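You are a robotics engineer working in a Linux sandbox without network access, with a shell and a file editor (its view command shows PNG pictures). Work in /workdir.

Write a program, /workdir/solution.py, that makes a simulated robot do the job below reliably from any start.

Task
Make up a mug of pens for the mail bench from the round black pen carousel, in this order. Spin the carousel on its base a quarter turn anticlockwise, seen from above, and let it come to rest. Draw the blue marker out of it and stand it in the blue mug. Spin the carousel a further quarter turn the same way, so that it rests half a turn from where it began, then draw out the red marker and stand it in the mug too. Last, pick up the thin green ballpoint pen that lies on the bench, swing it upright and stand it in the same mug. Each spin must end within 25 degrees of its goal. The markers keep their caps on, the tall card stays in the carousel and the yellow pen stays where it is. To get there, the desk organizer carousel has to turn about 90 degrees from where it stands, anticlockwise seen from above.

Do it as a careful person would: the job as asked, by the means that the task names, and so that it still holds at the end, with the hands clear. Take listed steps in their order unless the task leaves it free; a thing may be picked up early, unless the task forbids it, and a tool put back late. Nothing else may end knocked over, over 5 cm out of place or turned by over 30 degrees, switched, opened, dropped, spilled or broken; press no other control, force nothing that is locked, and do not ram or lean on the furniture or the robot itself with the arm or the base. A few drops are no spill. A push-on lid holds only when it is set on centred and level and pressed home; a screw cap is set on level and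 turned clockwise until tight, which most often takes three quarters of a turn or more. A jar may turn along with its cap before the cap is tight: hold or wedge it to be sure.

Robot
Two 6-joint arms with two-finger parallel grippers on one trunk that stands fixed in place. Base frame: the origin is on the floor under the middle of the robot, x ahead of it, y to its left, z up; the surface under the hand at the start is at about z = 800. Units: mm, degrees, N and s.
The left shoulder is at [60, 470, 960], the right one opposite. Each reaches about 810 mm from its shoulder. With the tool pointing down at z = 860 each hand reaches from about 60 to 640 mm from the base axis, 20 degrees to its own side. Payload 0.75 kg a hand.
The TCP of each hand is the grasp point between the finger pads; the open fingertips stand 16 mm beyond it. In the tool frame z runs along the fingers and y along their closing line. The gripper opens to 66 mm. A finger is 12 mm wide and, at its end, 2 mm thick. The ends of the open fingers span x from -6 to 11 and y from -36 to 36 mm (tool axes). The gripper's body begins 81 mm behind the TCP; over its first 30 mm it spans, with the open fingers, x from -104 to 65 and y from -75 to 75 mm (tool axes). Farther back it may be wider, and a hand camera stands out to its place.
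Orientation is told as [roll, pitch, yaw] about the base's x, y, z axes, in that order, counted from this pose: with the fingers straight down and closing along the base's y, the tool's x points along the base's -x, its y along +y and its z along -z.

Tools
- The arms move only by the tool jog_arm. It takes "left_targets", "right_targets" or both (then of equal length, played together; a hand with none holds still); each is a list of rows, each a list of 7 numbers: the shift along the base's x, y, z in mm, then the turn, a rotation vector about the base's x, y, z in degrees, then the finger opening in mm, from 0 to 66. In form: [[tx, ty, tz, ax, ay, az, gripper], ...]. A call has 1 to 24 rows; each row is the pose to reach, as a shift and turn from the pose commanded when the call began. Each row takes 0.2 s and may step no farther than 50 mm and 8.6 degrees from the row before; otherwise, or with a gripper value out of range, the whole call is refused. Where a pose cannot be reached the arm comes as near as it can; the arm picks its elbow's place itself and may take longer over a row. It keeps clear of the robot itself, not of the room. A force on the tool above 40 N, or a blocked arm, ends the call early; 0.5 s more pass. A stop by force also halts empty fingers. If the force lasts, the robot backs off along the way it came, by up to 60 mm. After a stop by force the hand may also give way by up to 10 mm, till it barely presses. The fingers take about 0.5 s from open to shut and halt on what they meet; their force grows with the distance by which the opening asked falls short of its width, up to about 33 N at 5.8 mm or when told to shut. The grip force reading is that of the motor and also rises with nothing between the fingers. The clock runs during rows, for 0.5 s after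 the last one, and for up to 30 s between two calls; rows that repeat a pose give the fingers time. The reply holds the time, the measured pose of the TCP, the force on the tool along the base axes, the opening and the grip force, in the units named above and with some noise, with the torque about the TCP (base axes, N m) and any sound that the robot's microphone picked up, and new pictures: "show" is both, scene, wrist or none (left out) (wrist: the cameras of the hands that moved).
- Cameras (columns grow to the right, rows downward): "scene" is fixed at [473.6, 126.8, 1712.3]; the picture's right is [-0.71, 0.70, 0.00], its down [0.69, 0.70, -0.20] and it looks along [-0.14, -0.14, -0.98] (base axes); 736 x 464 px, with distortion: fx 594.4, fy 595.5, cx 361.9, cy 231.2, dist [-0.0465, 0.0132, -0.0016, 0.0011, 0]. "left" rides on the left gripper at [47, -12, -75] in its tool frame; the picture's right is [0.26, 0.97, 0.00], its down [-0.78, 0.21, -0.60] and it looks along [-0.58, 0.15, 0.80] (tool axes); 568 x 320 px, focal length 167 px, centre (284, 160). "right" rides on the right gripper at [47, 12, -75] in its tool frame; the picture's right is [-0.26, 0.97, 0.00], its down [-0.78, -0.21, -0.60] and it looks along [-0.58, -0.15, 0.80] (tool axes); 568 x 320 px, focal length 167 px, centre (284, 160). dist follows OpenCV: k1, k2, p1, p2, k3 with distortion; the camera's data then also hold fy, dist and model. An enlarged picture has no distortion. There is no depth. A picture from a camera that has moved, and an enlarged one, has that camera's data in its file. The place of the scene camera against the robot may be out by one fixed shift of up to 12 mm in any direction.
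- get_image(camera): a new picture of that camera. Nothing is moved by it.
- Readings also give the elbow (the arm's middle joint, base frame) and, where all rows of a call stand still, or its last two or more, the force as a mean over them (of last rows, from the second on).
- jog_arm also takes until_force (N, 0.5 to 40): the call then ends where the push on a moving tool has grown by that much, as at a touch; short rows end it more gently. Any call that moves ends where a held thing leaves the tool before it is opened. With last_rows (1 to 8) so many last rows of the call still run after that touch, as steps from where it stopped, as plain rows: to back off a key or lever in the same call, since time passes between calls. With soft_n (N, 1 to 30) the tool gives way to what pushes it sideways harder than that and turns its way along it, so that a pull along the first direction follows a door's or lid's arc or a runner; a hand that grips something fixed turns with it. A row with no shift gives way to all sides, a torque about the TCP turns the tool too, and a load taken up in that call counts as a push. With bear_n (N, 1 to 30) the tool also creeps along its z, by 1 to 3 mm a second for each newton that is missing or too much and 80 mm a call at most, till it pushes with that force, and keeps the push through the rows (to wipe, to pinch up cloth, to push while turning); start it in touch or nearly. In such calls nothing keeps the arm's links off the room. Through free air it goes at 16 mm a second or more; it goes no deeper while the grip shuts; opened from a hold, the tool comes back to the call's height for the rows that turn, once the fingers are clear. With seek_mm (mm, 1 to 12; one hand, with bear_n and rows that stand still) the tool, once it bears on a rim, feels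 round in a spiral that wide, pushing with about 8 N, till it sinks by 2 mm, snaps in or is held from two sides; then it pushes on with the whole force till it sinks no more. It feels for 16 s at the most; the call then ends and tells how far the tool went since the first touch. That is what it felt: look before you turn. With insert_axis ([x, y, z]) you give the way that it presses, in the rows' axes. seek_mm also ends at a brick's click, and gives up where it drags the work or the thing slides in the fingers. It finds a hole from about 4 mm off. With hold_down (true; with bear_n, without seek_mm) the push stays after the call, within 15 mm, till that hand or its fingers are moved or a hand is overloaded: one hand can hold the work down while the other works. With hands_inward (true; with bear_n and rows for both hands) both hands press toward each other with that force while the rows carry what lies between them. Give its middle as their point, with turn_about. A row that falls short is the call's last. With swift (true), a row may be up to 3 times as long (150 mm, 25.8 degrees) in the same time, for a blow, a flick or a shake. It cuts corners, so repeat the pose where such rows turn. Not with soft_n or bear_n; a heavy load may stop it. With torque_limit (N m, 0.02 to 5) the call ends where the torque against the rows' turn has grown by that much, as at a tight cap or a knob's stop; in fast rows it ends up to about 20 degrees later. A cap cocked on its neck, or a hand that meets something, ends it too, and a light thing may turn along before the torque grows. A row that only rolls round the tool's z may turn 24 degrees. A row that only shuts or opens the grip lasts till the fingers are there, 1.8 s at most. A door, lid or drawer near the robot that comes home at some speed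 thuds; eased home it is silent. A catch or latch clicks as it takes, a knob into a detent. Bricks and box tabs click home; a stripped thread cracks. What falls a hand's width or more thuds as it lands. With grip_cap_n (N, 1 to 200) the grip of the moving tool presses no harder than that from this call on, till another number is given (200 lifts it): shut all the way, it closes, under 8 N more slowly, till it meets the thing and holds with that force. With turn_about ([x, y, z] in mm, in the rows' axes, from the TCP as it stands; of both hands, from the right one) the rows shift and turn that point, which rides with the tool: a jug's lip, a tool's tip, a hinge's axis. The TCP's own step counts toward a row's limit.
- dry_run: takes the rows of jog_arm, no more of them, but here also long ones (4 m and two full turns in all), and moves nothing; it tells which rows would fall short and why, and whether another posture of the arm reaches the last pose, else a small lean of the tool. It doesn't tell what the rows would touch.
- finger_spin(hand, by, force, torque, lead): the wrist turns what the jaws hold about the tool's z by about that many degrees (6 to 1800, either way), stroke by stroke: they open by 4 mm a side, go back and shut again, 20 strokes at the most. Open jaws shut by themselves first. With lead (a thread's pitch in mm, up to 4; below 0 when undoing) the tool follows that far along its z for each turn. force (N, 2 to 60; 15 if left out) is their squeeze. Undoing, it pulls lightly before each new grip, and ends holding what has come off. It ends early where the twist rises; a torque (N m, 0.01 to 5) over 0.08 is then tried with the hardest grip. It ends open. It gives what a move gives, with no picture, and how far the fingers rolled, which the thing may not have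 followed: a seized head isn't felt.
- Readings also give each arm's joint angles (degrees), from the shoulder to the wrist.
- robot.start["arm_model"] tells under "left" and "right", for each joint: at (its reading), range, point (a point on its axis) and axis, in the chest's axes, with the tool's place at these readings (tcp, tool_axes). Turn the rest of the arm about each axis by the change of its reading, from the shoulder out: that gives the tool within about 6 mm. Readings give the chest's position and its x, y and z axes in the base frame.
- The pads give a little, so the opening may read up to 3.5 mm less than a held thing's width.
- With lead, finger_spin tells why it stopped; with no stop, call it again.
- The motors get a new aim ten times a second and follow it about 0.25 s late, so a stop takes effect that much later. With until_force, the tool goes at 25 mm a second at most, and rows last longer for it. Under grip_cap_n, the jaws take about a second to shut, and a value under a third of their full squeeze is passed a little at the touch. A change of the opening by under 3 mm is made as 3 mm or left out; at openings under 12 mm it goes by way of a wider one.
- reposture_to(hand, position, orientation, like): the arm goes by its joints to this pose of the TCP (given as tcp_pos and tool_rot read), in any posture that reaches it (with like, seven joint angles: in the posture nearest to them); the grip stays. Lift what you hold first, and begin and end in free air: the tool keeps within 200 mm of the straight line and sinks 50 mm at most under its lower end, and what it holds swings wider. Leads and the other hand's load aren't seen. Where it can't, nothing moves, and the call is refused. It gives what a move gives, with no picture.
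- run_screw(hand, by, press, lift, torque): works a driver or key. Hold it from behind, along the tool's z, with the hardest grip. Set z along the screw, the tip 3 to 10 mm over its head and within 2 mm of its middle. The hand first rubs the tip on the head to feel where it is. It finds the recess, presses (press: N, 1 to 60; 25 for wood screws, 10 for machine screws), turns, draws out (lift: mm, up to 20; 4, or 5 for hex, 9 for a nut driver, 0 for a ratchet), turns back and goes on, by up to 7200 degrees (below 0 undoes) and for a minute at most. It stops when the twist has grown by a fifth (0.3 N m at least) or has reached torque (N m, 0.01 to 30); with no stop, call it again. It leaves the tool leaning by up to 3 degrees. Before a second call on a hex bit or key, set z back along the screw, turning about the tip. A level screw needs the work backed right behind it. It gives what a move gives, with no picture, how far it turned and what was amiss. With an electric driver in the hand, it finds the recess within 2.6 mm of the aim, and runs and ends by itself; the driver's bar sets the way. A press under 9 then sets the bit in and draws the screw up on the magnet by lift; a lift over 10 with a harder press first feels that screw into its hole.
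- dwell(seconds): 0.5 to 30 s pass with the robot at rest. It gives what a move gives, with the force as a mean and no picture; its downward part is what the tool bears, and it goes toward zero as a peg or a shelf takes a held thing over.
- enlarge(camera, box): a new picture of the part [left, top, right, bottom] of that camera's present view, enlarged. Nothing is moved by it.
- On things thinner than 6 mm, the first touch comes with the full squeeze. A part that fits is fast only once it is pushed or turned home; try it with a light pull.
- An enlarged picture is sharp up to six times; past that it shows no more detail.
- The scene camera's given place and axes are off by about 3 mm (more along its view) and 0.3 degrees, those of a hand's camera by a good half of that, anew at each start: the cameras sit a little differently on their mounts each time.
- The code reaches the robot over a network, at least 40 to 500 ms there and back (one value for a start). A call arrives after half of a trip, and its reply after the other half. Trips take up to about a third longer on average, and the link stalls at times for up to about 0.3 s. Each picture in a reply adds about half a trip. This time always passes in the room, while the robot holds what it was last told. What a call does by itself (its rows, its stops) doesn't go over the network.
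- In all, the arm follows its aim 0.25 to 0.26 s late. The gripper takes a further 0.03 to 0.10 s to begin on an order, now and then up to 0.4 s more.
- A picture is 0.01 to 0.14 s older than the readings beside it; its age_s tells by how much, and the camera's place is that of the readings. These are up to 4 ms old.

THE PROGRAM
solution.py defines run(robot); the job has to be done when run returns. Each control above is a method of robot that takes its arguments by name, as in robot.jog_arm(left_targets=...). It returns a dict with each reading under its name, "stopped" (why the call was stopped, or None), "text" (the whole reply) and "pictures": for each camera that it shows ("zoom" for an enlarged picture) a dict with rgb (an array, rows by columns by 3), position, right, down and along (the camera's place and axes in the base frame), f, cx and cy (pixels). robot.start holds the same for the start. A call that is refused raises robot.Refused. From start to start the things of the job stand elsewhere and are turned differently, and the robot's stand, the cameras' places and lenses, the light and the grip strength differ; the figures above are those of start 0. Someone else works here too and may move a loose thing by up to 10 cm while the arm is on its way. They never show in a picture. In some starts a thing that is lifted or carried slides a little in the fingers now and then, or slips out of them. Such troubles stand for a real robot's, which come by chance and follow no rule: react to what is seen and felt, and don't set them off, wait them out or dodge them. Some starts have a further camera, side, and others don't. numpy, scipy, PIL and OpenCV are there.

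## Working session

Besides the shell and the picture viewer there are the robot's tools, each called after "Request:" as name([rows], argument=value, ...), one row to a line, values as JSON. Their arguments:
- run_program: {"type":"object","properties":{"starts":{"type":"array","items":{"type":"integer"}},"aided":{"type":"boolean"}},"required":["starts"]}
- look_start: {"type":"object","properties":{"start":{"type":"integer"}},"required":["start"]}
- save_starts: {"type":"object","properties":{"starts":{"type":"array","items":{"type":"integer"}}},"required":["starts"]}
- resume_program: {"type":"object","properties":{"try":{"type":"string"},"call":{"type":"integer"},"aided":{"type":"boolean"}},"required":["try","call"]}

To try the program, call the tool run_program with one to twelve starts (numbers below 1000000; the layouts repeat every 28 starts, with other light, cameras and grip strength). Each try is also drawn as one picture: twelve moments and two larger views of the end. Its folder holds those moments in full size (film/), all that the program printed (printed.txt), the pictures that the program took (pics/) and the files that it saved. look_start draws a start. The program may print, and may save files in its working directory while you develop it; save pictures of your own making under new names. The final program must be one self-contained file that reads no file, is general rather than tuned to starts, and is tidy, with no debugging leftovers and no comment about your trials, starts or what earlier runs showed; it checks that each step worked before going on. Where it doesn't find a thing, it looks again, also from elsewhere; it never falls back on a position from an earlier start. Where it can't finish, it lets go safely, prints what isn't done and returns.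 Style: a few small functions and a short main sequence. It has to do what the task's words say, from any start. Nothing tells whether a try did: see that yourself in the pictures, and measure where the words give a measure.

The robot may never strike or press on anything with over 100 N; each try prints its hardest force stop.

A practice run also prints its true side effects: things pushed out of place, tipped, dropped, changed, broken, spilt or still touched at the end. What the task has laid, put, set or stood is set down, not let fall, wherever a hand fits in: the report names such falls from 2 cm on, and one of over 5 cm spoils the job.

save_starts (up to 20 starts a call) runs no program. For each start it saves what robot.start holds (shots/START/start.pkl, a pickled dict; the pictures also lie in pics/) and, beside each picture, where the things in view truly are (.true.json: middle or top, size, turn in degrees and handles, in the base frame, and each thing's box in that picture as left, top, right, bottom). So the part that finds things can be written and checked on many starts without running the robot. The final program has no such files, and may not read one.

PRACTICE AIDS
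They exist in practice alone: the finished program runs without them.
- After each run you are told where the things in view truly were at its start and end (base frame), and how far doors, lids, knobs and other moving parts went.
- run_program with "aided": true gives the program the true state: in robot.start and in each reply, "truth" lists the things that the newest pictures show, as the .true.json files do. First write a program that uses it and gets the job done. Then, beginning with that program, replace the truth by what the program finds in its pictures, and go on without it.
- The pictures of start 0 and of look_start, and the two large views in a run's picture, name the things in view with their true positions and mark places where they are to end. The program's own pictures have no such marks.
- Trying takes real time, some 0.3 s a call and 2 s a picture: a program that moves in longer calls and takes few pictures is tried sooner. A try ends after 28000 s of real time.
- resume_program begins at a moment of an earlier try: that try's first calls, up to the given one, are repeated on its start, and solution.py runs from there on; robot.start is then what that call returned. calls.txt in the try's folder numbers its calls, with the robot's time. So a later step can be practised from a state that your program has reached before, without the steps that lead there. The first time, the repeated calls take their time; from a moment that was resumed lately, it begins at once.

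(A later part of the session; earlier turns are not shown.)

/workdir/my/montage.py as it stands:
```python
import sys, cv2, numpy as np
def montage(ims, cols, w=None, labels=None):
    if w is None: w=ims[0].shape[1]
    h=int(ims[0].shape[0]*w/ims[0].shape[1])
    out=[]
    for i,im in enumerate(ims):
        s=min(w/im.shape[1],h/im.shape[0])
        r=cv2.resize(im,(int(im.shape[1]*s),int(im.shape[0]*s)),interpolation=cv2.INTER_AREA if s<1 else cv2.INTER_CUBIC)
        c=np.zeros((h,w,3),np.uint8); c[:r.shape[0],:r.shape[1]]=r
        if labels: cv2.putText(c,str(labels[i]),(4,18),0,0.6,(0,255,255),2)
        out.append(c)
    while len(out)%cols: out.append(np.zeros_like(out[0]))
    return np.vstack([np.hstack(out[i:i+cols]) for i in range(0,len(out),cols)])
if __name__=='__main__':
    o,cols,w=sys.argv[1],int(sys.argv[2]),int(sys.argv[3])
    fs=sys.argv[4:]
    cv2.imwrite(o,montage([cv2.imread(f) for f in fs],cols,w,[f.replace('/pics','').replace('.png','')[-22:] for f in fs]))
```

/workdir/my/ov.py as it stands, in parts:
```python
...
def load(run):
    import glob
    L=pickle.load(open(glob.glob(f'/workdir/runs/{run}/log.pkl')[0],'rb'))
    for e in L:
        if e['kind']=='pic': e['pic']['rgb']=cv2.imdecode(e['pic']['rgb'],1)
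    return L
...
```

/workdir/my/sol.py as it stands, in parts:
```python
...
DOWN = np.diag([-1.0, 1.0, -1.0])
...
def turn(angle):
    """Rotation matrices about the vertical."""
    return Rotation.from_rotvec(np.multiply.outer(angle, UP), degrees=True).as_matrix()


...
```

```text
Done: the carousel is half a turn round, and both markers and the green pen stand in the mug.

start 1111: the program ran to its end; ended at 397 s after 250 calls; force stops 0; side effects: none; picture: runs/018_start1111/film.png
truly, at the start (base frame, mm): desk organizer carousel middle [608.0, -31.0, 900.0], turned to 0.0 degrees (shut 0.0, open 360.0); marker pen middle [640.0, 60.0, 914.0], turned -180.0 degrees; mug top [441.0, 273.0, 807.0], turned -98.0 degrees; marker pen middle [610.0, -120.0, 914.0], turned -180.0 degrees; ballpoint pen middle [311.0, 54.0, 805.0], turned -82.0 degrees; ballpoint pen middle [347.0, -105.0, 805.0], turned -180.0 degrees; rate chart middle [549.0, -30.0, 999.0], turned 90.0 degrees; mug middle [438.0, 255.0, 847.0], turned -98.0 degrees; marker cap middle [610.0, -120.0, 1001.0], turned -180.0 degrees; desk organizer middle [580.0, -30.0, 810.0], turned 90.0 degrees; marker cap middle [640.0, 60.0, 1001.0], turned -180.0 degrees; mail bench middle drawer middle [491.0, 0.0, 675.0], slid to 0.0 (shut 0.0, open 357.0); parcel middle [650.0, -290.0, 830.0], turned -94.0 degrees; clipped report middle [640.0, 310.0, 801.0], turned -180.0 degrees
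truly, at the end (base frame, mm): desk organizer carousel middle [552.0, -28.0, 900.0], turned to 178.8 degrees (shut 0.0, open 360.0); marker pen middle [460.0, 278.0, 886.0], turned -35.0 degrees; mug top [441.0, 273.0, 807.0], turned -98.0 degrees; marker pen middle [461.0, 259.0, 890.0], turned 14.0 degrees; ballpoint pen middle [451.0, 289.0, 872.0], turned -168.0 degrees; marker cap middle [505.0, 287.0, 960.0], turned -35.0 degrees; marker cap middle [498.0, 265.0, 969.0], turned 14.0 degrees; envelope middle [420.0, -500.0, 801.0], turned 90.0 degrees; envelope middle [420.0, 600.0, 801.0], turned 90.0 degrees; mug middle [438.0, 255.0, 847.0], turned -98.0 degrees; ballpoint pen middle [347.0, -105.0, 805.0], turned -180.0 degrees
truly, parts that move: desk organizer carousel turns from 0 (shut) to 360 (open) degrees: 0 at the start, 0 to 178.8 on the way, 178.8 at the end; mail bench middle drawer slides from 0 (shut) to 357 (open) mm: 0 at the start, 0 to 0 on the way, 0 at the end; postage meter ink cover turns from 0 (shut) to 100 (open) degrees: -0 at the start, -0 to -0 on the way, -0 at the end; postage meter start key slides from 0 (shut) to 3 (open) mm: -0 at the start, -0 to -0 on the way, -0 at the end; postage meter funds key slides from 0 (shut) to 3 (open) mm: -0 at the start, -0 to -0 on the way, -0 at the end; label printer print key slides from 0 (shut) to 3 (open) mm: -0 at the start, -0 to -0 on the way, -0 at the end; postage meter zero key slides from 0 (shut) to 3 (open) mm: -0 at the start, -0 to -0 on the way, -0 at the end; mail bench left drawer slides from 0 (shut) to 357 (open) mm: 0 at the start, 0 to 0 on the way, 0 at the end
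3.5 92.6] 
  [242] survey_mug    right green pen   s=0.19 foot [411.1 283.8 807. ] up% [51.6 12.  84.8] 
  [245] view_of_mug   left  mug         s=0.73 foot [438.3 255.  765.9] up% [  6.  -10.   99.3] 
  [245] survey_mug    left  green pen   s=0.01 foot [435.8 276.  807. ] up% [20.8 -1.8 97.8] 
  [245] survey_mug    left  green pen   s=0.36 foot [452.8 300.9 807. ] up% [-31.4 -23.7  91.9] 
  [245] survey_mug    left  green pen   s=0.33 foot [435.2 318.8 807. ] up% [ -2.7 -53.6  84.4] 
  [245] survey_mug    left  green pen   s=0.83 foot [434.5 268.4 807. ] up% [16.8 36.4 91.6] 
  [248] find          scene carousel    s=0.35 foot [582.9 -29.6 800. ] up% [  0.   0. 100.] 
  [249] find          scene carousel    s=0.32 foot [583.1 -29.2 800. ] up% [  0.   0. 100.] 
  [250] angle 179 true []
Done: the carousel is half a turn round, and both markers and the green pen stand in the mug.

start 1212: the program ran to its end; ended at 404 s after 229 calls; force stops 0; side effects: none; picture: runs/018_start1212/film.png
truly, at the start (base frame, mm): desk organizer carousel middle [558.0, -31.0, 900.0], turned to 0.0 degrees (shut 0.0, open 360.0); marker pen middle [590.0, 60.0, 914.0], turned 180.0 degrees; mug top [423.0, 259.0, 807.0], turned -73.0 degrees; marker pen middle [560.0, -120.0, 914.0], turned 180.0 degrees; ballpoint pen middle [296.0, 22.0, 805.0], turned -92.0 degrees; rate chart middle [499.0, -30.0, 999.0], turned 90.0 degrees; ballpoint pen middle [297.0, -105.0, 805.0], turned -180.0 degrees; marker cap middle [560.0, -120.0, 1001.0], turned 180.0 degrees; mug middle [428.0, 242.0, 847.0], turned -73.0 degrees; desk organizer middle [530.0, -30.0, 810.0], turned 90.0 degrees; marker cap middle [590.0, 60.0, 1001.0], turned 180.0 degrees; parcel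 middle [600.0, -290.0, 830.0], turned -94.0 degrees; mail bench middle drawer middle [441.0, 0.0, 675.0], slid to 0.0 (shut 0.0, open 357.0); clipped report middle [590.0, 310.0, 801.0], turned -180.0 degrees; envelope middle [370.0, -500.0, 801.0], turned 90.0 degrees
truly, at the end (base frame, mm): desk organizer carousel middle [502.0, -30.0, 900.0], turned to 181.3 degrees (shut 0.0, open 360.0); marker pen middle [441.0, 268.0, 886.0], turned -36.0 degrees; mug top [423.0, 259.0, 807.0], turned -73.0 degrees; marker pen middle [445.0, 251.0, 889.0], turned 71.0 degrees; ballpoint pen middle [431.0, 280.0, 874.0], turned -162.0 degrees; envelope middle [370.0, -500.0, 801.0], turned 90.0 degrees; marker cap middle [484.0, 284.0, 961.0], turned -36.0 degrees; marker cap middle [482.0, 264.0, 967.0], turned 71.0 degrees; envelope middle [370.0, 600.0, 801.0], turned 90.0 degrees; mug middle [428.0, 242.0, 847.0], turned -73.0 degrees; ballpoint pen middle [297.0, -105.0, 805.0], turned -180.0 degrees; weighing dish middle [390.0, -700.0, 821.0], turned 90.0 degrees
truly, parts that move: desk organizer carousel turns from 0 (shut) to 360 (open) degrees: 0 at the start, 0 to 181.3 on the way, 181.3 at the end; mail bench middle drawer slides from 0 (shut) to 357 (open) mm: 0 at the start, 0 to 0 on the way, 0 at the end; postage meter ink cover turns from 0 (shut) to 100 (open) degrees: -0 at the start, -0 to -0 on the way, -0 at the end; postage meter start key slides from 0 (shut) to 3 (open) mm: -0 at the start, -0 to -0 on the way, -0 at the end; postage meter zero key slides from 0 (shut) to 3 (open) mm: -0 at the start, -0 to -0 on the way, -0 at the end; mail bench left drawer slides from 0 (shut) to 357 (open) mm: 0 at the start, 0 to 0 on the way, 0 at the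 end
% [  0.   0. 100.] 
  [220] find          scene mug         s=0.52 foot [416.7 250.8 800. ] up% [  0.   0. 100.] 
  [223] view_of_mug   right mug         s=0.83 foot [412.3 240.  781.9] up% [ 7.7  3.3 99.6] 
  [225] view_of_mug   right mug         s=0.79 foot [417.4 259.9 796.6] up% [ 9.4  5.2 99.4] 
  [225] survey_mug    right blue marker s=0.41 foot [394.7 246.2 807. ] up% [46.5 17.1 86.9] 
  [225] survey_mug    right red marker  s=0.63 foot [402.1 229.1 807. ] up% [41.1 15.1 89.9] 
  [225] survey_mug    right green pen   s=0.58 foot [382.4 258.  807. ] up% [47.2 14.9 86.9] 
  [227] find          scene carousel    s=0.77 foot [525.4 -38.2 800. ] up% [  0.   0. 100.] 
  [228] find          scene carousel    s=0.79 foot [525.2 -39.4 800. ] up% [  0.   0. 100.] 
  [229] angle 182 true []
Done: the carousel is half a turn round, and both markers and the green pen stand in the mug.
```

```bash
cd /workdir; grep -c FAULT solution.py; for r in runs/018_*; do echo "$r: $(grep -c Setback $r/printed.txt) setbacks; angles: $(grep ' angle ' $r/printed.txt | awk '{print $3}' | tr '\n' ' ')"; grep "Setback\|heard\|jog .* f=[3-9][0-9]" $r/printed.txt | cut -c1-150; done
```

```text
0
runs/018_start101: 0 setbacks; angles: 0 -1 83 88 88 88 91 89 155 175 177 175 173 
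  [11] jog right f=35 [] 
  [12] jog right f=33 [] 
runs/018_start1010: 0 setbacks; angles: -2 -2 61 88 88 87 92 92 154 180 178 180 186 
runs/018_start1111: 1 setbacks; angles: 1 1 79 90 90 90 90 90 156 168 176 175 179 
Setback while trying to spin the carousel on to half a turn: the carousel is not where it was
runs/018_start1212: 0 setbacks; angles: -1 -1 67 86 86 86 86 86 155 181 181 181 182 
runs/018_start202: 0 setbacks; angles: -1 -1 46 92 94 94 94 94 165 186 186 186 182 
runs/018_start303: 0 setbacks; angles: 0 0 70 89 89 89 89 89 160 182 177 177 184 
runs/018_start404: 0 setbacks; angles: 0 0 62 87 88 88 89 89 166 181 181 181 176 
runs/018_start505: 0 setbacks; angles: 0 0 73 90 90 90 90 90 157 176 176 176 173 
  [11] jog right f=33 [] 
runs/018_start606: 0 setbacks; angles: 0 0 67 91 91 91 91 91 170 179 178 178 178 
runs/018_start707: 0 setbacks; angles: -1 -1 34 98 107 107 107 107 166 182 181 181 179 
runs/018_start808: 0 setbacks; angles: 1 1 75 88 89 89 89 89 160 183 182 182 182 
  [11] jog right f=33 [] 
runs/018_start909: 0 setbacks; angles: 0 0 71 90 90 90 90 90 164 186 188 188 188 
```

```bash
cd /workdir; grep "carousel\|angle\|push_round\|jog right" runs/018_start707/printed.txt | cut -c1-140; echo; grep "carousel\|angle\|push_round\|jog right" runs/018_start202/printed.txt | cut -c1-140
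```

```text
  [4] find          scene carousel    s=0.71 foot [526.1  19.5 800. ] up% [  0.   0. 100.] 
  [5] find          scene carousel    s=0.70 foot [526.   20.1 800. ] up% [  0.   0. 100.] 
  [6] angle -1 true []
  [6] t=7.5 >push_round
  [10] watch_carousel scene carousel    s=0.55 foot [525.5  19.9 800. ] up% [  0.   0. 100.] 
  [10] angle -1 true []
  [18] watch_carousel scene carousel    s=0.47 foot [541.8  14.4 800. ] up% [  0.   0. 100.] 
  [18] angle 34 true []
  [23] watch_carousel scene carousel    s=0.43 foot [540.9  15.2 800. ] up% [  0.   0. 100.] 
  [23] angle 98 true []
  [27] find          scene carousel    s=0.61 foot [543.2  16.1 800. ] up% [  0.   0. 100.] 
  [28] find          scene carousel    s=0.65 foot [544.   15.8 800. ] up% [  0.   0. 100.] 
  [29] angle 107 true []
  [40] find          scene carousel    s=0.61 foot [543.2  16.1 800. ] up% [  0.   0. 100.] 
  [41] find          scene carousel    s=0.65 foot [544.1  16.  800. ] up% [  0.   0. 100.] 
  [42] angle 107 true []
  [103] find          scene carousel    s=0.61 foot [542.7  16.5 800. ] up% [  0.   0. 100.] 
  [104] find          scene carousel    s=0.65 foot [544.1  16.  800. ] up% [  0.   0. 100.] 
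  [105] angle 107 true []
  [105] t=193.4 >push_round
  [109] watch_carousel scene carousel    s=0.45 foot [543.3  15.6 800. ] up% [  0.   0. 100.] 
  [109] angle 107 true []
  [116] watch_carousel scene carousel    s=0.50 foot [543.7  15.7 800. ] up% [  0.   0. 100.] 
  [116] angle 166 true []
  [118] watch_carousel scene carousel    s=0.43 foot [543.4  15.6 800. ] up% [  0.   0. 100.] 
  [118] angle 182 true []
  [123] find          scene carousel    s=0.59 foot [543.6  15.6 800. ] up% [  0.   0. 100.] 
  [124] find          scene carousel    s=0.62 foot [543.8  15.6 800. ] up% [  0.   0. 100.] 
  [125] angle 181 true []
  [136] find          scene carousel    s=0.59 foot [543.6  15.6 800. ] up% [  0.   0. 100.] 
  [137] find          scene carousel    s=0.61 foot [543.8  15.6 800. ] up% [  0.   0. 100.] 
  [138] angle 181 true []
  [271] find          scene carousel    s=0.59 foot [543.6  15.6 800. ] up% [  0.   0. 100.] 
  [272] find          scene carousel    s=0.62 foot [543.8  15.6 800. ] up% [  0.   0. 100.] 
  [273] angle 179 true []
Done: the carousel is half a turn round, and both markers and the green pen stand in the mug.

  [4] find          scene carousel    s=0.71 foot [523.7  20.2 800. ] up% [  0.   0. 100.] 
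  [5] find          scene carousel    s=0.60 foot [523.7  19.1 800. ] up% [  0.   0. 100.] 
  [6] angle -1 true []
  [6] t=6.2 >push_round
  [10] watch_carousel scene carousel    s=0.52 foot [524.1  19.4 800. ] up% [  0.   0. 100.] 
  [10] angle -1 true []
  [18] watch_carousel scene carousel    s=0.59 foot [532.9  16.4 800. ] up% [  0.   0. 100.] 
  [18] angle 46 true []
  [22] watch_carousel scene carousel    s=0.49 foot [533.7  16.6 800. ] up% [  0.   0. 100.] 
  [22] angle 92 true []
  [26] find          scene carousel    s=0.72 foot [532.3  17.2 800. ] up% [  0.   0. 100.] 
  [27] find          scene carousel    s=0.62 foot [533.4  16.3 800. ] up% [  0.   0. 100.] 
  [28] angle 94 true []
  [37] find          scene carousel    s=0.72 foot [532.3  17.2 800. ] up% [  0.   0. 100.] 
  [38] find          scene carousel    s=0.62 foot [533.4  16.5 800. ] up% [  0.   0. 100.] 
  [39] angle 94 true []
  [83] find          scene carousel    s=0.72 foot [532.3  17.2 800. ] up% [  0.   0. 100.] 
  [84] find          scene carousel    s=0.61 foot [533.4  16.4 800. ] up% [  0.   0. 100.] 
  [85] angle 94 true []
  [85] t=130.0 >push_round
  [88] watch_carousel scene carousel    s=0.57 foot [533.2  16.2 800. ] up% [  0.   0. 100.] 
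  [88] angle 94 true []
  [96] watch_carousel scene carousel    s=0.55 foot [533.2  16.2 800. ] up% [  0.   0. 100.] 
  [96] angle 165 true []
  [98] watch_carousel scene carousel    s=0.61 foot [533.2  16.2 800. ] up% [  0.   0. 100.] 
  [98] angle 186 true []
  [103] find          scene carousel    s=0.80 foot [533.6  17.6 800. ] up% [  0.   0. 100.] 
  [104] find          scene carousel    s=0.70 foot [533.6  16.4 800. ] up% [  0.   0. 100.] 
  [105] angle 186 true []
  [114] find          scene carousel    s=0.80 foot [533.6  17.5 800. ] up% [  0.   0. 100.] 
  [115] find          scene carousel    s=0.70 foot [533.6  16.4 800. ] up% [  0.   0. 100.] 
  [116] angle 186 true []
  [219] find          scene carousel    s=0.80 foot [533.5  17.7 800. ] up% [  0.   0. 100.] 
  [220] find          scene carousel    s=0.70 foot [533.6  16.4 800. ] up% [  0.   0. 100.] 
  [221] angle 182 true []
Done: the carousel is half a turn round, and both markers and the green pen stand in the mug.
```

View /workdir/runs/018_start707/film.png

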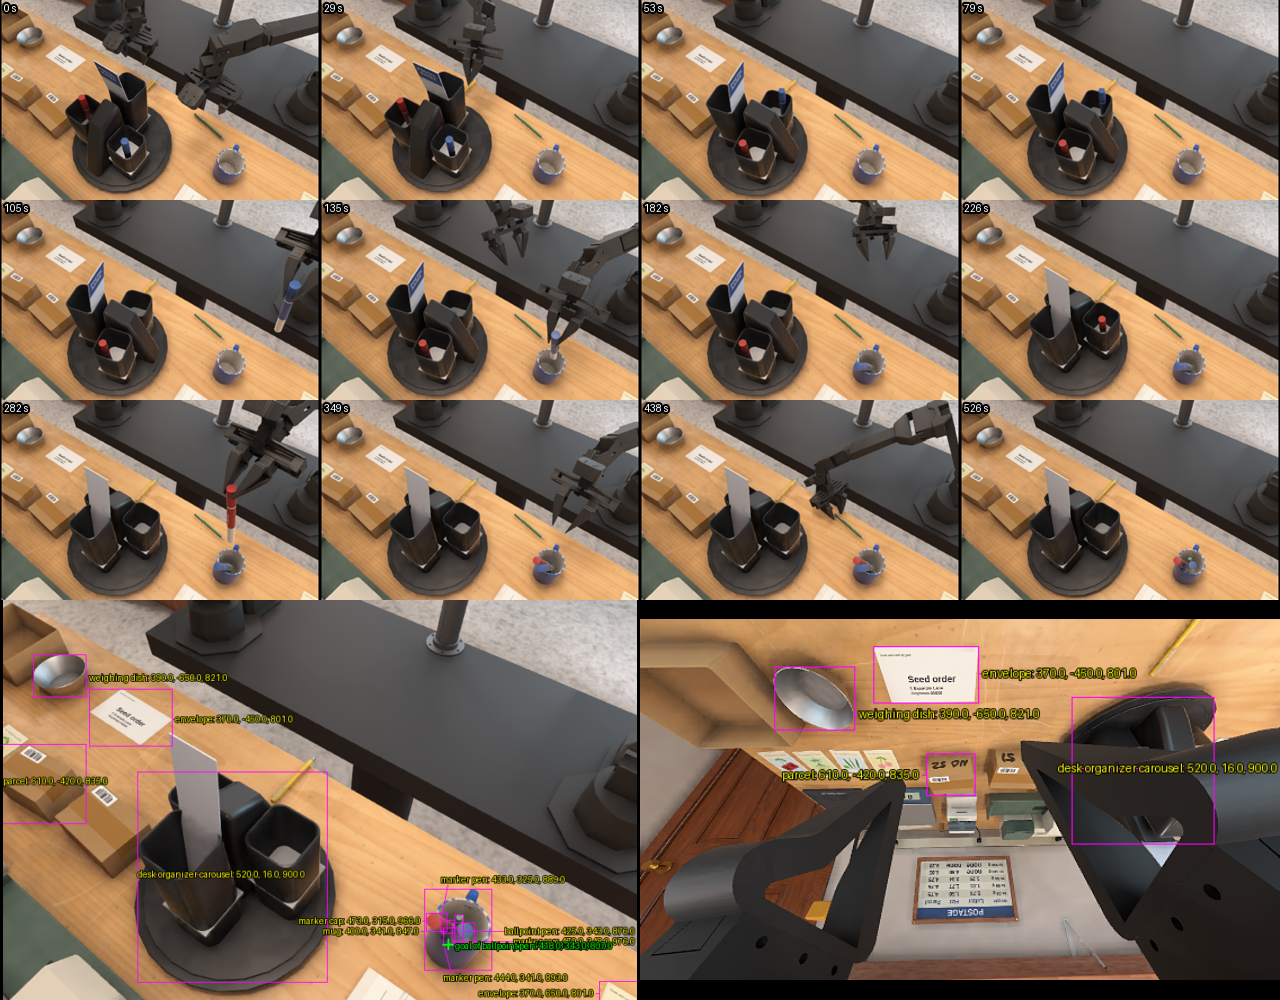

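```bash
cd /workdir; cat my/car.py; python3 my/car.py 017_start11 6 28 | cut -c1-230; echo; python3 my/car.py 018_start707 6 28 | cut -c1-230; echo;  python3 my/car.py 018_start909 6 28 | cut -c1-230
```

```text
import sys,pickle; sys.path.insert(0,'/workdir/my')
from sol import *
from ov import load
np.set_printoptions(precision=1,suppress=True,linewidth=220)
L=load(sys.argv[1]); a,b=int(sys.argv[2]),int(sys.argv[3])
for e in L:
    if e['kind'] in('jog','pic') and a<=e['call']<=b:
        t=e['truth']; c=[x for x in t if 'carousel' in x['name'] and 'now' in x]; o=[x for x in t if x['name']=='desk organizer']
        s=e['state']; side=e.get('side','left')
        print(e['call'],e['kind'],e.get('side',e.get('cam')),np.array(s[side+'_tcp_pos']),np.array(s[side+'_tool_rot']),'F',np.array(s[side+'_force']),'gap',s[side+'_finger_gap'],[x['now'] for x in c],[(np.array(x['centre']),x['yaw']) for x in o])
6 pic scene [ 263.6  477.5 1133.3] [ -0.7 -19.4   0. ] F [ 8.9 -1.3 11.6] gap 66.0 [0.0] []
7 jog right [ 260.3 -398.7 1102. ] [ -0.8 -19.9  10. ] F [8.5 3.5 9.2] gap 0.0 [0.0] []
8 jog right [ 406.9   44.7 1021.7] [ -1.4 -64.8  11.1] F [ -6.6 -22.1  -2.2] gap 0.0 [0.0] [(array([580., -30., 810.]), 90.0)]
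9 pic scene [ 263.6  477.5 1133.3] [ -0.7 -19.4   0. ] F [ 9.1 -1.3 11.2] gap 66.0 [0.0] [(array([580., -30., 810.]), 90.0)]
10 jog right [ 493.9   58.5 1028.5] [ -1.  -65.   10.9] F [-14.7 -27.7  -4.7] gap 0.0 [0.0] [(array([580., -30., 810.]), 90.0)]
11 jog right [ 499.    41.3 1003.5] [ -3.2 -63.7  12.9] F [15.1 30.6 -0.7] gap 0.0 [0.0] [(array([580., -30., 810.]), 90.0)]
12 jog right [ 485.5   10.5 1029.3] [  0.3 -48.5  13.5] F [-1.3 -0.8 -9.6] gap 0.0 [0.0] [(array([580., -30., 810.]), 90.0)]
13 jog right [ 480.7  -11.1 1040.2] [  1.1 -45.1  17.9] F [14.8 25.6  4. ] gap 0.0 [6.8] [(array([580., -30., 810.]), 90.0)]
14 jog right [ 483.6  -38.7 1042.1] [  1.2 -45.2  21.8] F [11.1 20.1  4.8] gap 0.0 [19.3] [(array([587., -32., 810.]), 91.0)]
15 jog right [ 497.8  -68.1 1031.9] [ -0.3 -44.8  26.7] F [16.7 19.   3.5] gap 0.0 [38.0] [(array([592., -33., 810.]), 91.0)]
16 jog right [ 505.3  -80.3 1032.5] [  0.6 -45.1  30.4] F [16.1 17.5  3.1] gap 0.0 [47.2] [(array([592., -33., 810.]), 91.0)]
17 pic scene [ 263.6  477.5 1133.2] [ -0.7 -19.4   0. ] F [ 8.8 -0.7 10.5] gap 66.0 [47.2] [(array([592., -33., 810.]), 91.0)]
18 jog right [ 517.6  -94.4 1033.6] [  0.6 -45.   34.3] F [12.3 12.4 -0.2] gap 0.0 [60.0] [(array([592., -33., 810.]), 91.0)]
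19 jog right [ 528.9 -106.5 1035.9] [  0.1 -45.   38.7] F [-8.8 -5.3 -7.6] gap 0.0 [71.9] [(array([593., -33., 810.]), 91.0)]
20 jog right [ 547.7 -111.8 1046.7] [  0.5 -46.3  42.4] F [-18.2 -11.8  -6.3] gap 0.0 [88.9] [(array([593., -33., 810.]), 91.0)]
21 jog right [ 566.5 -111.7 1033.5] [  0.  -45.1  46. ] F [-21.1 -11.4  -5.6] gap 0.0 [107.7] [(array([594., -32., 810.]), 91.0)]
22 pic scene [ 263.6  477.5 1133.2] [ -0.7 -19.4   0. ] F [ 8.  -0.7 10.7] gap 66.0 [107.7] [(array([594., -32., 810.]), 91.0)]
23 jog right [ 508.6 -174.5 1040.1] [  0.7 -43.7  45.7] F [17.7 10.5  4.1] gap 0.0 [107.8] [(array([594., -32., 810.]), 91.0)]
24 jog right [ 262.4 -400.7 1119.8] [ -1.1 -21.7  11.2] F [7.7 4.8 5.4] gap 0.0 [107.8] []
25 jog right [ 261.6 -401.6 1120.3] [ -0.9 -21.7  10.5] F [6.4 5.5 8.4] gap 65.8 [107.8] []
26 pic scene [ 263.6  477.5 1133.2] [ -0.7 -19.4   0. ] F [ 8.5 -1.8 11.1] gap 66.0 [107.8] []
27 pic scene [ 263.6  477.5 1133.2] [ -0.7 -19.4   0. ] F [ 8.5 -1.8 11.1] gap 66.0 [107.8] []
28 pic scene [ 263.6  477.5 1133.2] [ -0.7 -19.4   0. ] F [ 8.5 -1.8 11.1] gap 66.0 [107.8] []

6 pic scene [ 261.4  478.6 1134.2] [ -0.7 -19.7   0. ] F [ 7.4 -1.8 10.4] gap 66.0 [] []
7 jog right [ 259.2 -398.9 1107.1] [  1.  -20.    9.8] F [7.3 5.3 9.6] gap 0.0 [] []
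8 jog right [ 360.    87.5 1018.1] [ -4.1 -78.7  15.7] F [ -2.6 -21.9  -0.8] gap 0.0 [] []
9 jog right [ 358.3   94.6 1027.3] [ -0.9 -79.2  12.5] F [ -3.7 -22.    0.1] gap 0.0 [] []
10 pic scene [ 261.4  478.7 1134.2] [ -0.7 -19.7   0. ] F [ 8.4 -1.1 10.3] gap 66.0 [] []
11 jog right [ 443.7  111.7 1022.8] [ -1.1 -79.1  12.6] F [-11.3 -28.1  -1. ] gap 0.0 [] []
12 jog right [446.8  89.8 999.7] [ -8.  -77.7  19.7] F [ 6.9 21.5 -4.2] gap 0.0 [] []
13 jog right [ 435.5   60.3 1027.8] [ -0.1 -56.6  13.5] F [-0.5 -1.3 -9.4] gap 0.0 [] []
14 jog right [ 428.4   38.3 1039. ] [  1.3 -44.8  17. ] F [ 8.5 21.6  1.6] gap 0.0 [] []
15 jog right [ 432.4    9.  1040.7] [  0.5 -45.2  21.5] F [ 7.3 22.6  5.2] gap 0.0 [] []
16 jog right [ 448.8  -19.8 1033.8] [ -0.1 -44.9  26.3] F [11.1 19.5  2.3] gap 0.0 [] []
17 jog right [ 453.7  -32.1 1033. ] [  0.7 -44.7  29.9] F [11.5 18.3  2.1] gap 0.0 [] []
18 pic scene [ 261.4  478.7 1134.1] [ -0.7 -19.7   0. ] F [ 8.9 -1.7 10.6] gap 66.0 [] []
19 jog right [ 466.8  -45.9 1033.7] [  0.1 -45.   35. ] F [12.8 17.1  3. ] gap 0.0 [] []
20 jog right [ 482.5  -59.2 1032.9] [  0.6 -44.7  38.6] F [5.7 7.8 0.4] gap 0.0 [] []
21 jog right [ 497.7  -66.2 1044.7] [  0.5 -46.3  42.9] F [-14.  -10.7  -4.8] gap 0.0 [] []
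22 jog right [ 519.9  -66.1 1037.2] [  0.  -45.4  47.1] F [-16.8 -12.6  -6.3] gap 0.0 [] []
23 pic scene [ 261.4  478.7 1134.1] [ -0.7 -19.7   0. ] F [ 7.7 -1.8 10.9] gap 66.0 [] []
24 jog right [ 463.1 -130.2 1047.1] [  0.6 -44.3  46.8] F [14.6 12.6  4.3] gap 0.0 [] []
25 jog right [ 261.5 -402.2 1117.6] [ -0.7 -21.7  10.5] F [8.7 1.5 4.6] gap 0.0 [] []
26 jog right [ 261.1 -402.6 1117.8] [ -0.5 -21.6  10.4] F [3.9 3.3 2.9] gap 66.0 [] []
27 pic scene [ 261.4  478.7 1134.1] [ -0.7 -19.7   0. ] F [ 9.4 -2.3 10.8] gap 66.0 [] []
28 pic scene [ 261.4  478.7 1134.1] [ -0.7 -19.7   0. ] F [ 9.4 -2.3 10.8] gap 66.0 [] []

6 pic scene [ 260.8  481.8 1131.3] [ -0.9 -19.5   0.2] F [ 7.8 -0.8  9.3] gap 66.0 [] []
7 jog right [ 261.4 -397.8 1105.6] [  0.9 -19.5  10. ] F [6.5 5.4 5. ] gap 0.0 [] []
8 jog right [ 356.3   87.1 1020.7] [ -2.7 -77.1  12.7] F [ -3.6 -23.4  -0.3] gap 0.0 [] []
9 pic scene [ 260.8  481.9 1131.3] [ -0.9 -19.5   0.2] F [ 7.3 -0.8  9.8] gap 66.0 [] []
10 jog right [ 443.1  106.9 1021.4] [ -2.4 -77.2  12.6] F [-10.6 -29.6  -0.5] gap 0.0 [] []
11 jog right [ 447.9   86.1 1002.1] [ -6.8 -75.9  16.8] F [ 9.5 30.1 -3.1] gap 0.0 [] []
12 jog right [ 436.2   57.8 1028.5] [ -0.7 -54.3  13.7] F [-1.3 -1.3 -8.8] gap 0.0 [] []
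13 jog right [ 434.3   31.5 1041.9] [  1.4 -45.4  16.6] F [11.2 26.9  3.6] gap 0.0 [] []
14 jog right [ 437.4    4.6 1035.9] [  0.7 -44.8  22.1] F [12.2 22.9  3.7] gap 0.0 [] []
15 jog right [ 445.6  -18.5 1034.3] [ -0.1 -44.8  26.8] F [12.6 21.1  2.9] gap 0.0 [] []
16 jog right [ 455.8  -34.4 1034.5] [  1.  -45.   30.2] F [12.4 18.8  3. ] gap 0.0 [] []
17 pic scene [ 260.8  481.9 1131.3] [ -0.9 -19.5   0.2] F [ 6.1 -0.3  9.6] gap 66.0 [] []
18 jog right [ 464.8  -44.5 1033.3] [  0.1 -44.8  33.9] F [13.2 18.3  3.4] gap 0.0 [] []
19 jog right [ 475.3  -53.9 1032.6] [  0.7 -44.9  36.4] F [13.7 16.5  4.1] gap 0.0 [] []
20 pic scene [ 260.8  481.9 1131.3] [ -0.9 -19.5   0.2] F [ 8.1 -0.8  9. ] gap 66.0 [] []
21 jog right [ 406.8 -110.5 1061.2] [  0.4 -45.7  36.4] F [12.1 12.9  3.2] gap 0.0 [] []
22 jog right [ 261.  -399.2 1115.1] [  0.3 -21.4   9.9] F [8.  6.2 7.5] gap 0.0 [] []
23 jog right [ 260.1 -400.4 1114.4] [  0.4 -21.    9.8] F [2.5 3.8 0.4] gap 66.0 [] []
24 pic scene [ 260.8  481.9 1131.3] [ -0.9 -19.5   0.2] F [ 8.5 -1.2  8.7] gap 66.0 [] []
25 pic scene [ 260.8  481.9 1131.3] [ -0.9 -19.5   0.2] F [ 8.5 -1.2  8.7] gap 66.0 [] []
26 pic scene [ 260.8  481.9 1131.3] [ -0.9 -19.5   0.2] F [ 8.5 -1.2  8.7] gap 66.0 [] []
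27 pic scene [ 260.8  481.9 1131.3] [ -0.9 -19.5   0.2] F [ 8.5 -1.2  8.7] gap 66.0 [] []
28 pic scene [ 260.8  481.9 1131.3] [ -0.9 -19.5   0.2] F [ 8.5 -1.2  8.7] gap 66.0 [] []
```

```bash
cd /workdir; python3 - <<'EOF'
import sys; sys.path.insert(0,'my')
from ov import *
ims=[];labs=[]
for run,calls in (('018_start707',(10,18,23)),('018_start202',(10,18,22)),('017_start11',(9,17,22)),('018_start909',(10,18,21))):
    L=load(run)
    for e in L:
        if e['kind']=='pic' and e['call'] in calls: ims.append(e['pic']['rgb'][...,::-1].copy()); labs.append(f"{run} {e['call']}")
cv2.imwrite('/tmp/ov.png',montage(ims,3,560,labs))
EOF
```

```text
(no output)
```

View /tmp/ov.png

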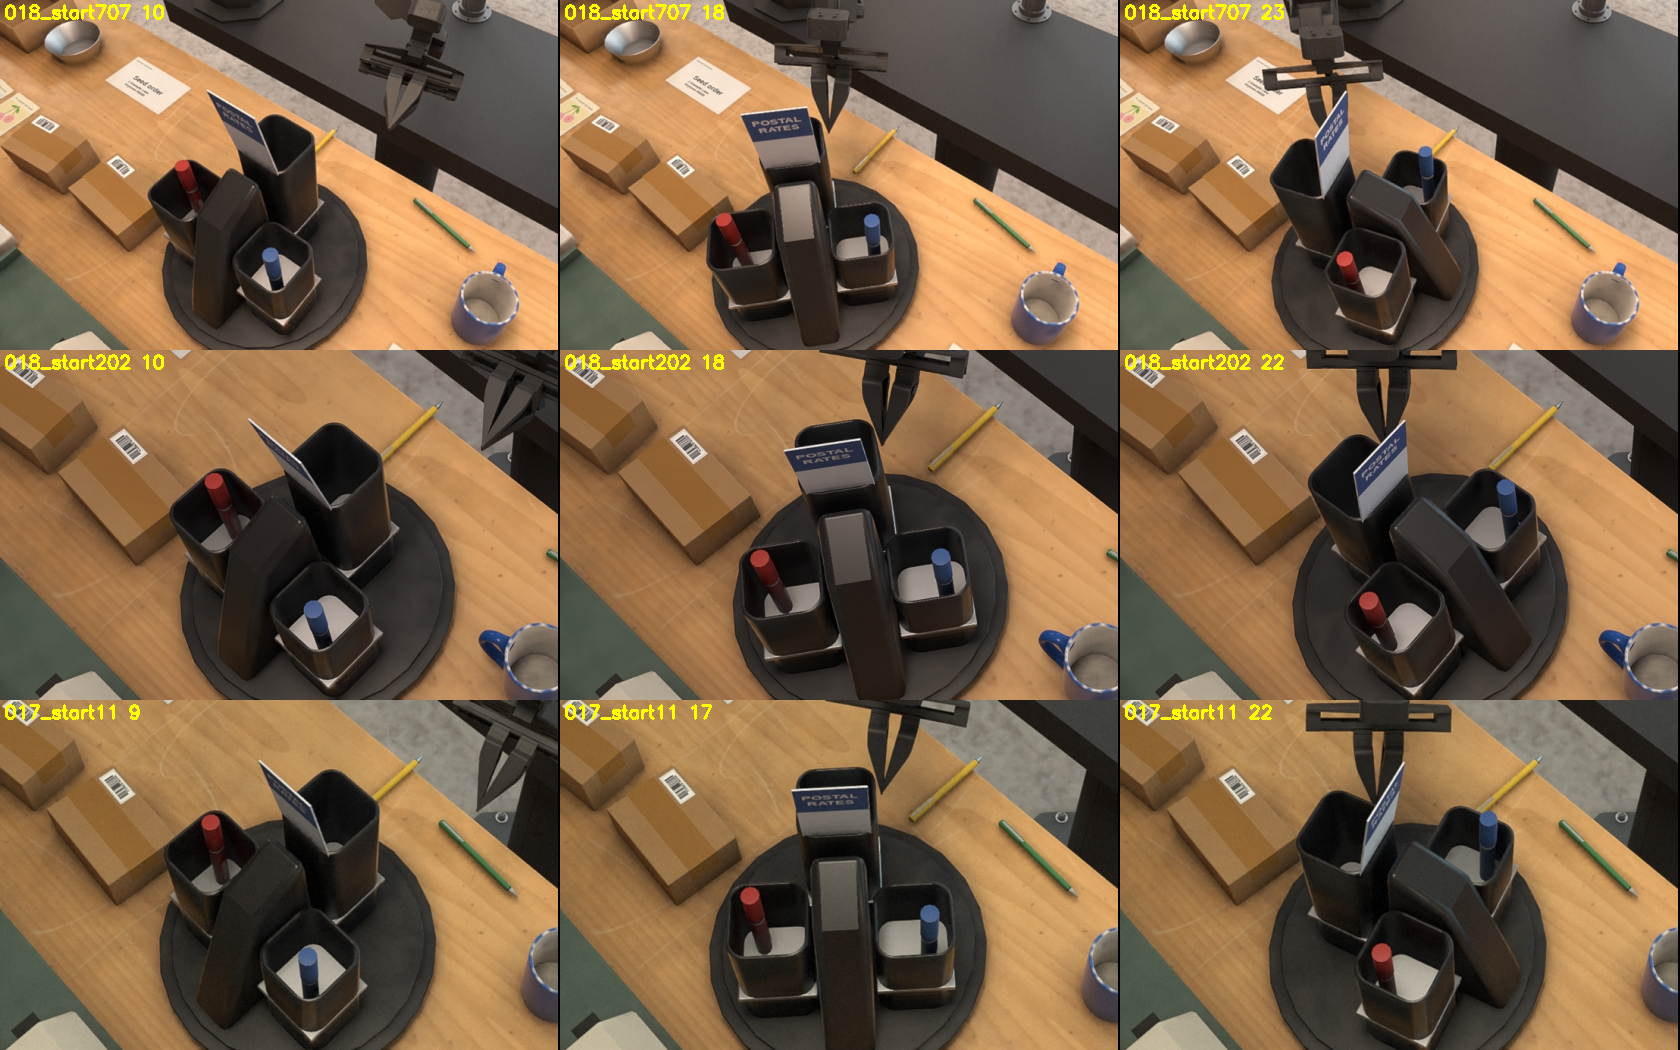

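```bash
cd /workdir; cat > my/t_push.py <<'EOF'
import sys,pickle,glob,os; sys.path.insert(0,'/workdir/my')
from sol import *
np.set_printoptions(precision=0,suppress=True,linewidth=220)
for run in sorted(sum((glob.glob(f'/workdir/runs/{p}*') for p in sys.argv[1:]),[])):
    L=pickle.load(open(run+'/log.pkl','rb')); piv=None; last=0; out=[]; first=None
    for e in L:
        if e['kind']!='jog': continue
        t=e['truth']; c=[x for x in t if 'carousel' in x['name'] and 'now' in x]
        if not c: continue
        ang=c[0]['now']; 
        o=[x for x in t if x['name']=='desk organizer']
        yaw=(o[0]['yaw']-90) if o else 0
        p=np.array(c[0]['centre'])*(1,1,0)-turn(ang+yaw)@(28,-0.7,0)
        if first is None: first=p
        if e['side']=='right' and ang-last>2:
            s=e['state']; ax=Rotation.from_euler('xyz',s['right_tool_rot'],degrees=True).as_matrix()@DOWN
            tip=(np.array(s['right_tcp_pos'])+16*ax[:,2]-p)@turn(ang+yaw)
            d=np.linalg.norm(p-first)
            out.append(f"{ang:.0f}:({tip[0]:.0f},{tip[1]:.0f},{tip[2]-1054:.0f})"+(f"*{d:.0f}" if d>2.5 else ''))
        last=ang
    print(os.path.basename(run)[-11:],' '.join(out))
EOF
python3 my/t_push.py 015 016 017
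```

```text
015_start21 10:(-68,54,-29) 26:(-68,46,-29) 41:(-66,42,-30) 56:(-66,40,-32) 71:(-68,38,-31) 80:(-67,40,-32) 91:(-68,41,-33) 106:(-67,43,-33) 121:(-67,43,-32) 134:(-69,43,-32) 147:(-70,43,-32) 160:(-68,43,-33) 169:(-70,43,-32) 178:(-70,42,-27)
015_start22 12:(-72,59,-28) 28:(-71,54,-29) 41:(-70,52,-30) 56:(-68,49,-30) 69:(-68,46,-32) 78:(-68,45,-32) 88:(-69,45,-32) 100:(-64,45,-32) 114:(-64,44,-33) 130:(-63,44,-32) 145:(-62,44,-33) 161:(-60,44,-32) 172:(-60,44,-33) 181:(-59,43,-33)
015_start23 5:(-61,70,-59) 22:(-60,59,-26) 36:(-63,54,-28) 50:(-65,53,-31) 64:(-65,49,-30) 76:(-68,48,-32) 89:(-70,47,-32) 93:(-71,46,-34) 105:(-73,45,-33) 118:(-72,45,-31) 130:(-74,45,-33) 143:(-72,45,-32) 156:(-71,45,-33) 168:(-70,45,-32) 179:(-68,46,-28)
015_start24 4:(-62,74,-55) 21:(-59,65,-28) 34:(-65,57,-29) 49:(-64,55,-31) 64:(-62,52,-31) 73:(-69,50,-31) 82:(-67,48,-32) 88:(-67,48,-31) 97:(-66,47,-33) 107:(-70,46,-32) 119:(-69,45,-33) 132:(-70,45,-31) 144:(-68,43,-33) 157:(-66,44,-32) 168:(-67,43,-32) 179:(-65,44,-34)
015_start25 18:(-64,62,-31) 30:(-67,55,-28) 46:(-64,51,-29) 63:(-61,48,-31) 74:(-63,46,-32) 82:(-64,46,-33) 92:(-63,45,-25) 108:(-63,44,-31) 123:(-59,44,-32) 135:(-63,43,-34) 151:(-62,43,-33) 165:(-63,41,-33) 174:(-63,41,-27) 180:(-65,40,-33)
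015_start26 8:(-55,76,-34) 21:(-63,67,-59) 32:(-62,58,-29) 47:(-65,53,-24) 62:(-64,51,-31) 74:(-65,49,-32) 80:(-66,47,-31) 87:(-67,47,-32) 90:(-65,47,-35) 103:(-69,46,-33) 118:(-65,45,-31) 129:(-68,44,-32) 143:(-68,43,-33) 157:(-66,42,-33) 166:(-69,41,-31) 178:(-66,39,-35)
015_start27 15:(-45,87,-54) 29:(-52,78,-34) 44:(-50,72,-29) 59:(-50,68,-27) 71:(-53,63,-30) 82:(-55,59,-32) 87:(-57,56,-32) 94:(-60,53,-33) 104:(-63,49,-32) 116:(-64,45,-33) 128:(-67,43,-32) 142:(-65,40,-32) 154:(-67,39,-32) 167:(-67,40,-34) 183:(-65,41,-31)
015_start43 9:(-86,47,-29) 24:(-84,44,-29) 36:(-84,42,-30) 50:(-84,41,-31) 63:(-82,40,-33) 74:(-82,40,-34) 87:(-82,42,-25) 95:(-77,42,-32) 110:(-74,43,-31) 123:(-70,44,-32) 138:(-66,44,-33) 155:(-62,44,-33) 169:(-59,45,-31) 183:(-58,45,-33)
015_start44 4:(-75,50,-31) 20:(-75,46,-30) 36:(-70,42,-28) 52:(-72,40,-31) 66:(-70,39,-32) 78:(-69,41,-32) 90:(-69,42,-32) 106:(-66,44,-33) 120:(-66,45,-31) 134:(-66,45,-33) 147:(-64,45,-33) 162:(-62,46,-31) 170:(-64,46,-31) 179:(-65,46,-35)
015_start47 11:(-59,81,-63)*11 18:(-65,68,-25)*12 28:(-72,62,-25)*12 43:(-72,60,-30)*12 57:(-68,56,-31)*12 68:(-69,53,-32)*12 76:(-70,50,-33)*12 86:(-70,49,-26)*13 89:(-68,48,-33)*12 102:(-69,47,-32)*12 115:(-71,44,-33)*12 126:(-72,42,-32)*12 138:(-72,39,-32)*12 147:(-76,35,-34)*12 156:(-76,29,-28)*12 162:(-78,22,-37)*12 171:(-77,19,-25)*12
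6_start1003 12:(-65,66,-28) 28:(-61,57,-29) 43:(-61,54,-30) 61:(-54,50,-32) 74:(-57,48,-31) 83:(-55,47,-32) 90:(-56,47,-33) 93:(-56,47,-34) 110:(-55,45,-31) 124:(-56,45,-33) 138:(-58,44,-33) 155:(-57,45,-33) 170:(-60,45,-33) 181:(-59,45,-31)
_start20417 8:(-69,53,-33) 22:(-67,45,-26) 38:(-69,40,-28) 54:(-67,38,-30) 68:(-67,38,-33) 79:(-67,39,-33) 90:(-68,41,-33) 107:(-67,43,-32) 120:(-68,43,-33) 133:(-68,42,-33) 146:(-70,42,-32) 157:(-70,40,-28) 165:(-71,38,-32) 173:(-73,35,-33)
016_start21 11:(-66,54,-28) 26:(-67,46,-29) 40:(-67,42,-30) 57:(-65,40,-32) 70:(-67,39,-31) 80:(-67,40,-33) 91:(-68,41,-32) 108:(-66,42,-32) 120:(-68,44,-32) 135:(-69,44,-33) 147:(-69,43,-33) 160:(-70,43,-32) 170:(-69,43,-33) 178:(-69,42,-28)
016_start27 14:(-48,87,-55) 30:(-50,78,-33) 44:(-50,72,-29) 59:(-49,68,-26) 71:(-54,63,-29) 82:(-55,59,-32) 87:(-58,56,-32) 94:(-62,53,-30) 104:(-65,48,-33) 116:(-67,45,-31) 128:(-67,42,-34) 141:(-69,40,-33) 155:(-69,39,-31) 166:(-67,40,-27) 179:(-66,41,-39)
start301288 16:(-63,54,-30) 28:(-68,46,-29) 44:(-68,43,-29) 60:(-70,42,-31) 71:(-72,41,-31) 80:(-74,42,-33) 87:(-74,42,-33) 102:(-76,43,-33) 115:(-75,44,-31) 130:(-73,46,-33) 142:(-73,46,-32) 157:(-71,48,-34) 170:(-71,48,-32) 185:(-65,51,-32)
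016_start43 9:(-86,47,-28) 24:(-84,44,-29) 36:(-84,42,-30) 50:(-85,41,-31) 63:(-82,40,-32) 75:(-81,40,-33) 87:(-82,42,-24) 96:(-76,42,-32) 110:(-74,43,-32) 123:(-70,43,-32) 139:(-66,44,-33) 155:(-63,45,-33) 169:(-59,45,-31) 184:(-58,46,-34)
016_start47 16:(-45,80,-54) 26:(-54,66,-34) 36:(-60,58,-24) 52:(-62,56,-30) 66:(-62,51,-31) 76:(-65,49,-32) 88:(-67,48,-32) 92:(-67,47,-32) 104:(-69,46,-32) 116:(-71,44,-32) 128:(-72,41,-34) 140:(-74,39,-31) 150:(-75,34,-27) 159:(-75,29,-37) 167:(-78,20,-33)
start480022 9:(-72,55,-32) 23:(-70,48,-26) 40:(-68,46,-30) 56:(-67,44,-32) 68:(-67,42,-31) 81:(-67,42,-33) 90:(-70,43,-29) 103:(-66,43,-32) 117:(-65,44,-32) 133:(-65,44,-33) 147:(-64,45,-32) 159:(-65,43,-29) 171:(-64,43,-37) 181:(-63,43,-34)
6_start5150 5:(-66,75,-58) 21:(-59,63,-32) 32:(-66,55,-24) 47:(-67,55,-29) 62:(-65,50,-31) 72:(-68,49,-31) 80:(-68,47,-32) 86:(-68,46,-33) 88:(-67,46,-32) 100:(-70,46,-33) 115:(-68,44,-32) 128:(-68,44,-31) 142:(-68,42,-33) 156:(-68,41,-33) 166:(-68,40,-33) 178:(-66,39,-31)
_start64123 4:(-78,50,-30) 20:(-76,45,-28) 36:(-71,41,-29) 50:(-71,39,-30) 65:(-70,39,-32) 77:(-69,39,-33) 92:(-70,41,-31) 104:(-66,43,-33) 122:(-62,45,-31) 135:(-63,45,-32) 150:(-61,46,-32) 164:(-61,46,-33) 172:(-61,46,-32) 181:(-59,46,-32)
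start777001 6:(-68,72,-53) 16:(-70,60,-30) 30:(-77,55,-29) 44:(-74,52,-31) 58:(-73,50,-32) 69:(-73,47,-32) 76:(-76,45,-32) 85:(-79,45,-30) 96:(-72,45,-32) 109:(-72,45,-32) 124:(-68,44,-33) 138:(-68,42,-31) 154:(-66,41,-35) 165:(-64,39,-29) 176:(-64,36,-34)
start912345 6:(-56,64,-55) 16:(-60,53,-27) 32:(-66,44,-31) 46:(-67,41,-31) 60:(-69,39,-30) 73:(-71,38,-31) 82:(-75,40,-33) 88:(-75,41,-33) 92:(-75,41,-30) 106:(-75,43,-32) 119:(-76,43,-33) 130:(-79,43,-33) 142:(-80,43,-32) 155:(-77,43,-33) 166:(-77,43,-33) 178:(-76,42,-32)
017_start0 3:(-62,71,-53) 14:(-66,58,-29) 28:(-68,51,-28) 42:(-67,49,-29) 58:(-68,45,-31) 70:(-67,43,-31) 80:(-69,43,-33) 88:(-69,43,-33) 103:(-68,43,-32) 117:(-68,44,-32) 131:(-68,43,-32) 143:(-69,43,-32) 157:(-69,42,-33) 168:(-68,42,-32) 177:(-66,41,-32)
017_start1 7:(-54,74,-53) 19:(-60,61,-34) 32:(-62,53,-25) 47:(-63,51,-30) 62:(-65,48,-31) 74:(-66,45,-33) 82:(-66,45,-32) 89:(-71,45,-33) 105:(-68,45,-33) 118:(-69,44,-32) 131:(-71,43,-33) 144:(-69,42,-33) 155:(-71,41,-32) 167:(-73,38,-27) 176:(-73,35,-32)
017_start10 7:(-74,58,-35) 23:(-66,54,-24) 39:(-66,49,-29) 55:(-62,47,-32) 68:(-62,45,-32) 81:(-61,44,-32) 90:(-63,44,-31) 105:(-59,44,-32) 122:(-57,45,-33) 138:(-57,46,-32) 153:(-58,47,-33) 171:(-54,50,-33)
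017_start11 7:(-85,33,-25) 19:(-88,30,-23)*8 38:(-85,30,-33)*13 47:(-83,30,-33)*13 60:(-80,31,-32)*13 72:(-80,33,-29)*13 89:(-71,37,-18)*14 108:(-62,41,-32)*13 122:(-59,44,-32)*14 137:(-60,47,-32)*13 153:(-56,49,-33)*14 172:(-54,52,-26)*14 181:(-51,53,-31)*14
017_start2 14:(-57,55,-34) 30:(-53,46,-24) 44:(-59,40,-30) 62:(-58,39,-30) 79:(-59,40,-32) 90:(-62,41,-33) 99:(-63,42,-34) 115:(-66,44,-31) 127:(-69,45,-32) 139:(-71,45,-33) 150:(-76,44,-33) 162:(-78,43,-27) 169:(-78,42,-37) 175:(-81,41,-31) 181:(-82,41,-32)
017_start5 7:(-69,53,-31) 20:(-70,46,-28) 36:(-66,41,-29) 53:(-65,39,-30) 68:(-65,39,-33) 81:(-63,39,-32) 93:(-66,41,-32) 109:(-62,42,-34) 122:(-62,43,-32) 137:(-63,42,-33) 149:(-66,42,-32) 161:(-67,40,-31) 168:(-69,37,-31) 174:(-71,36,-37)
```

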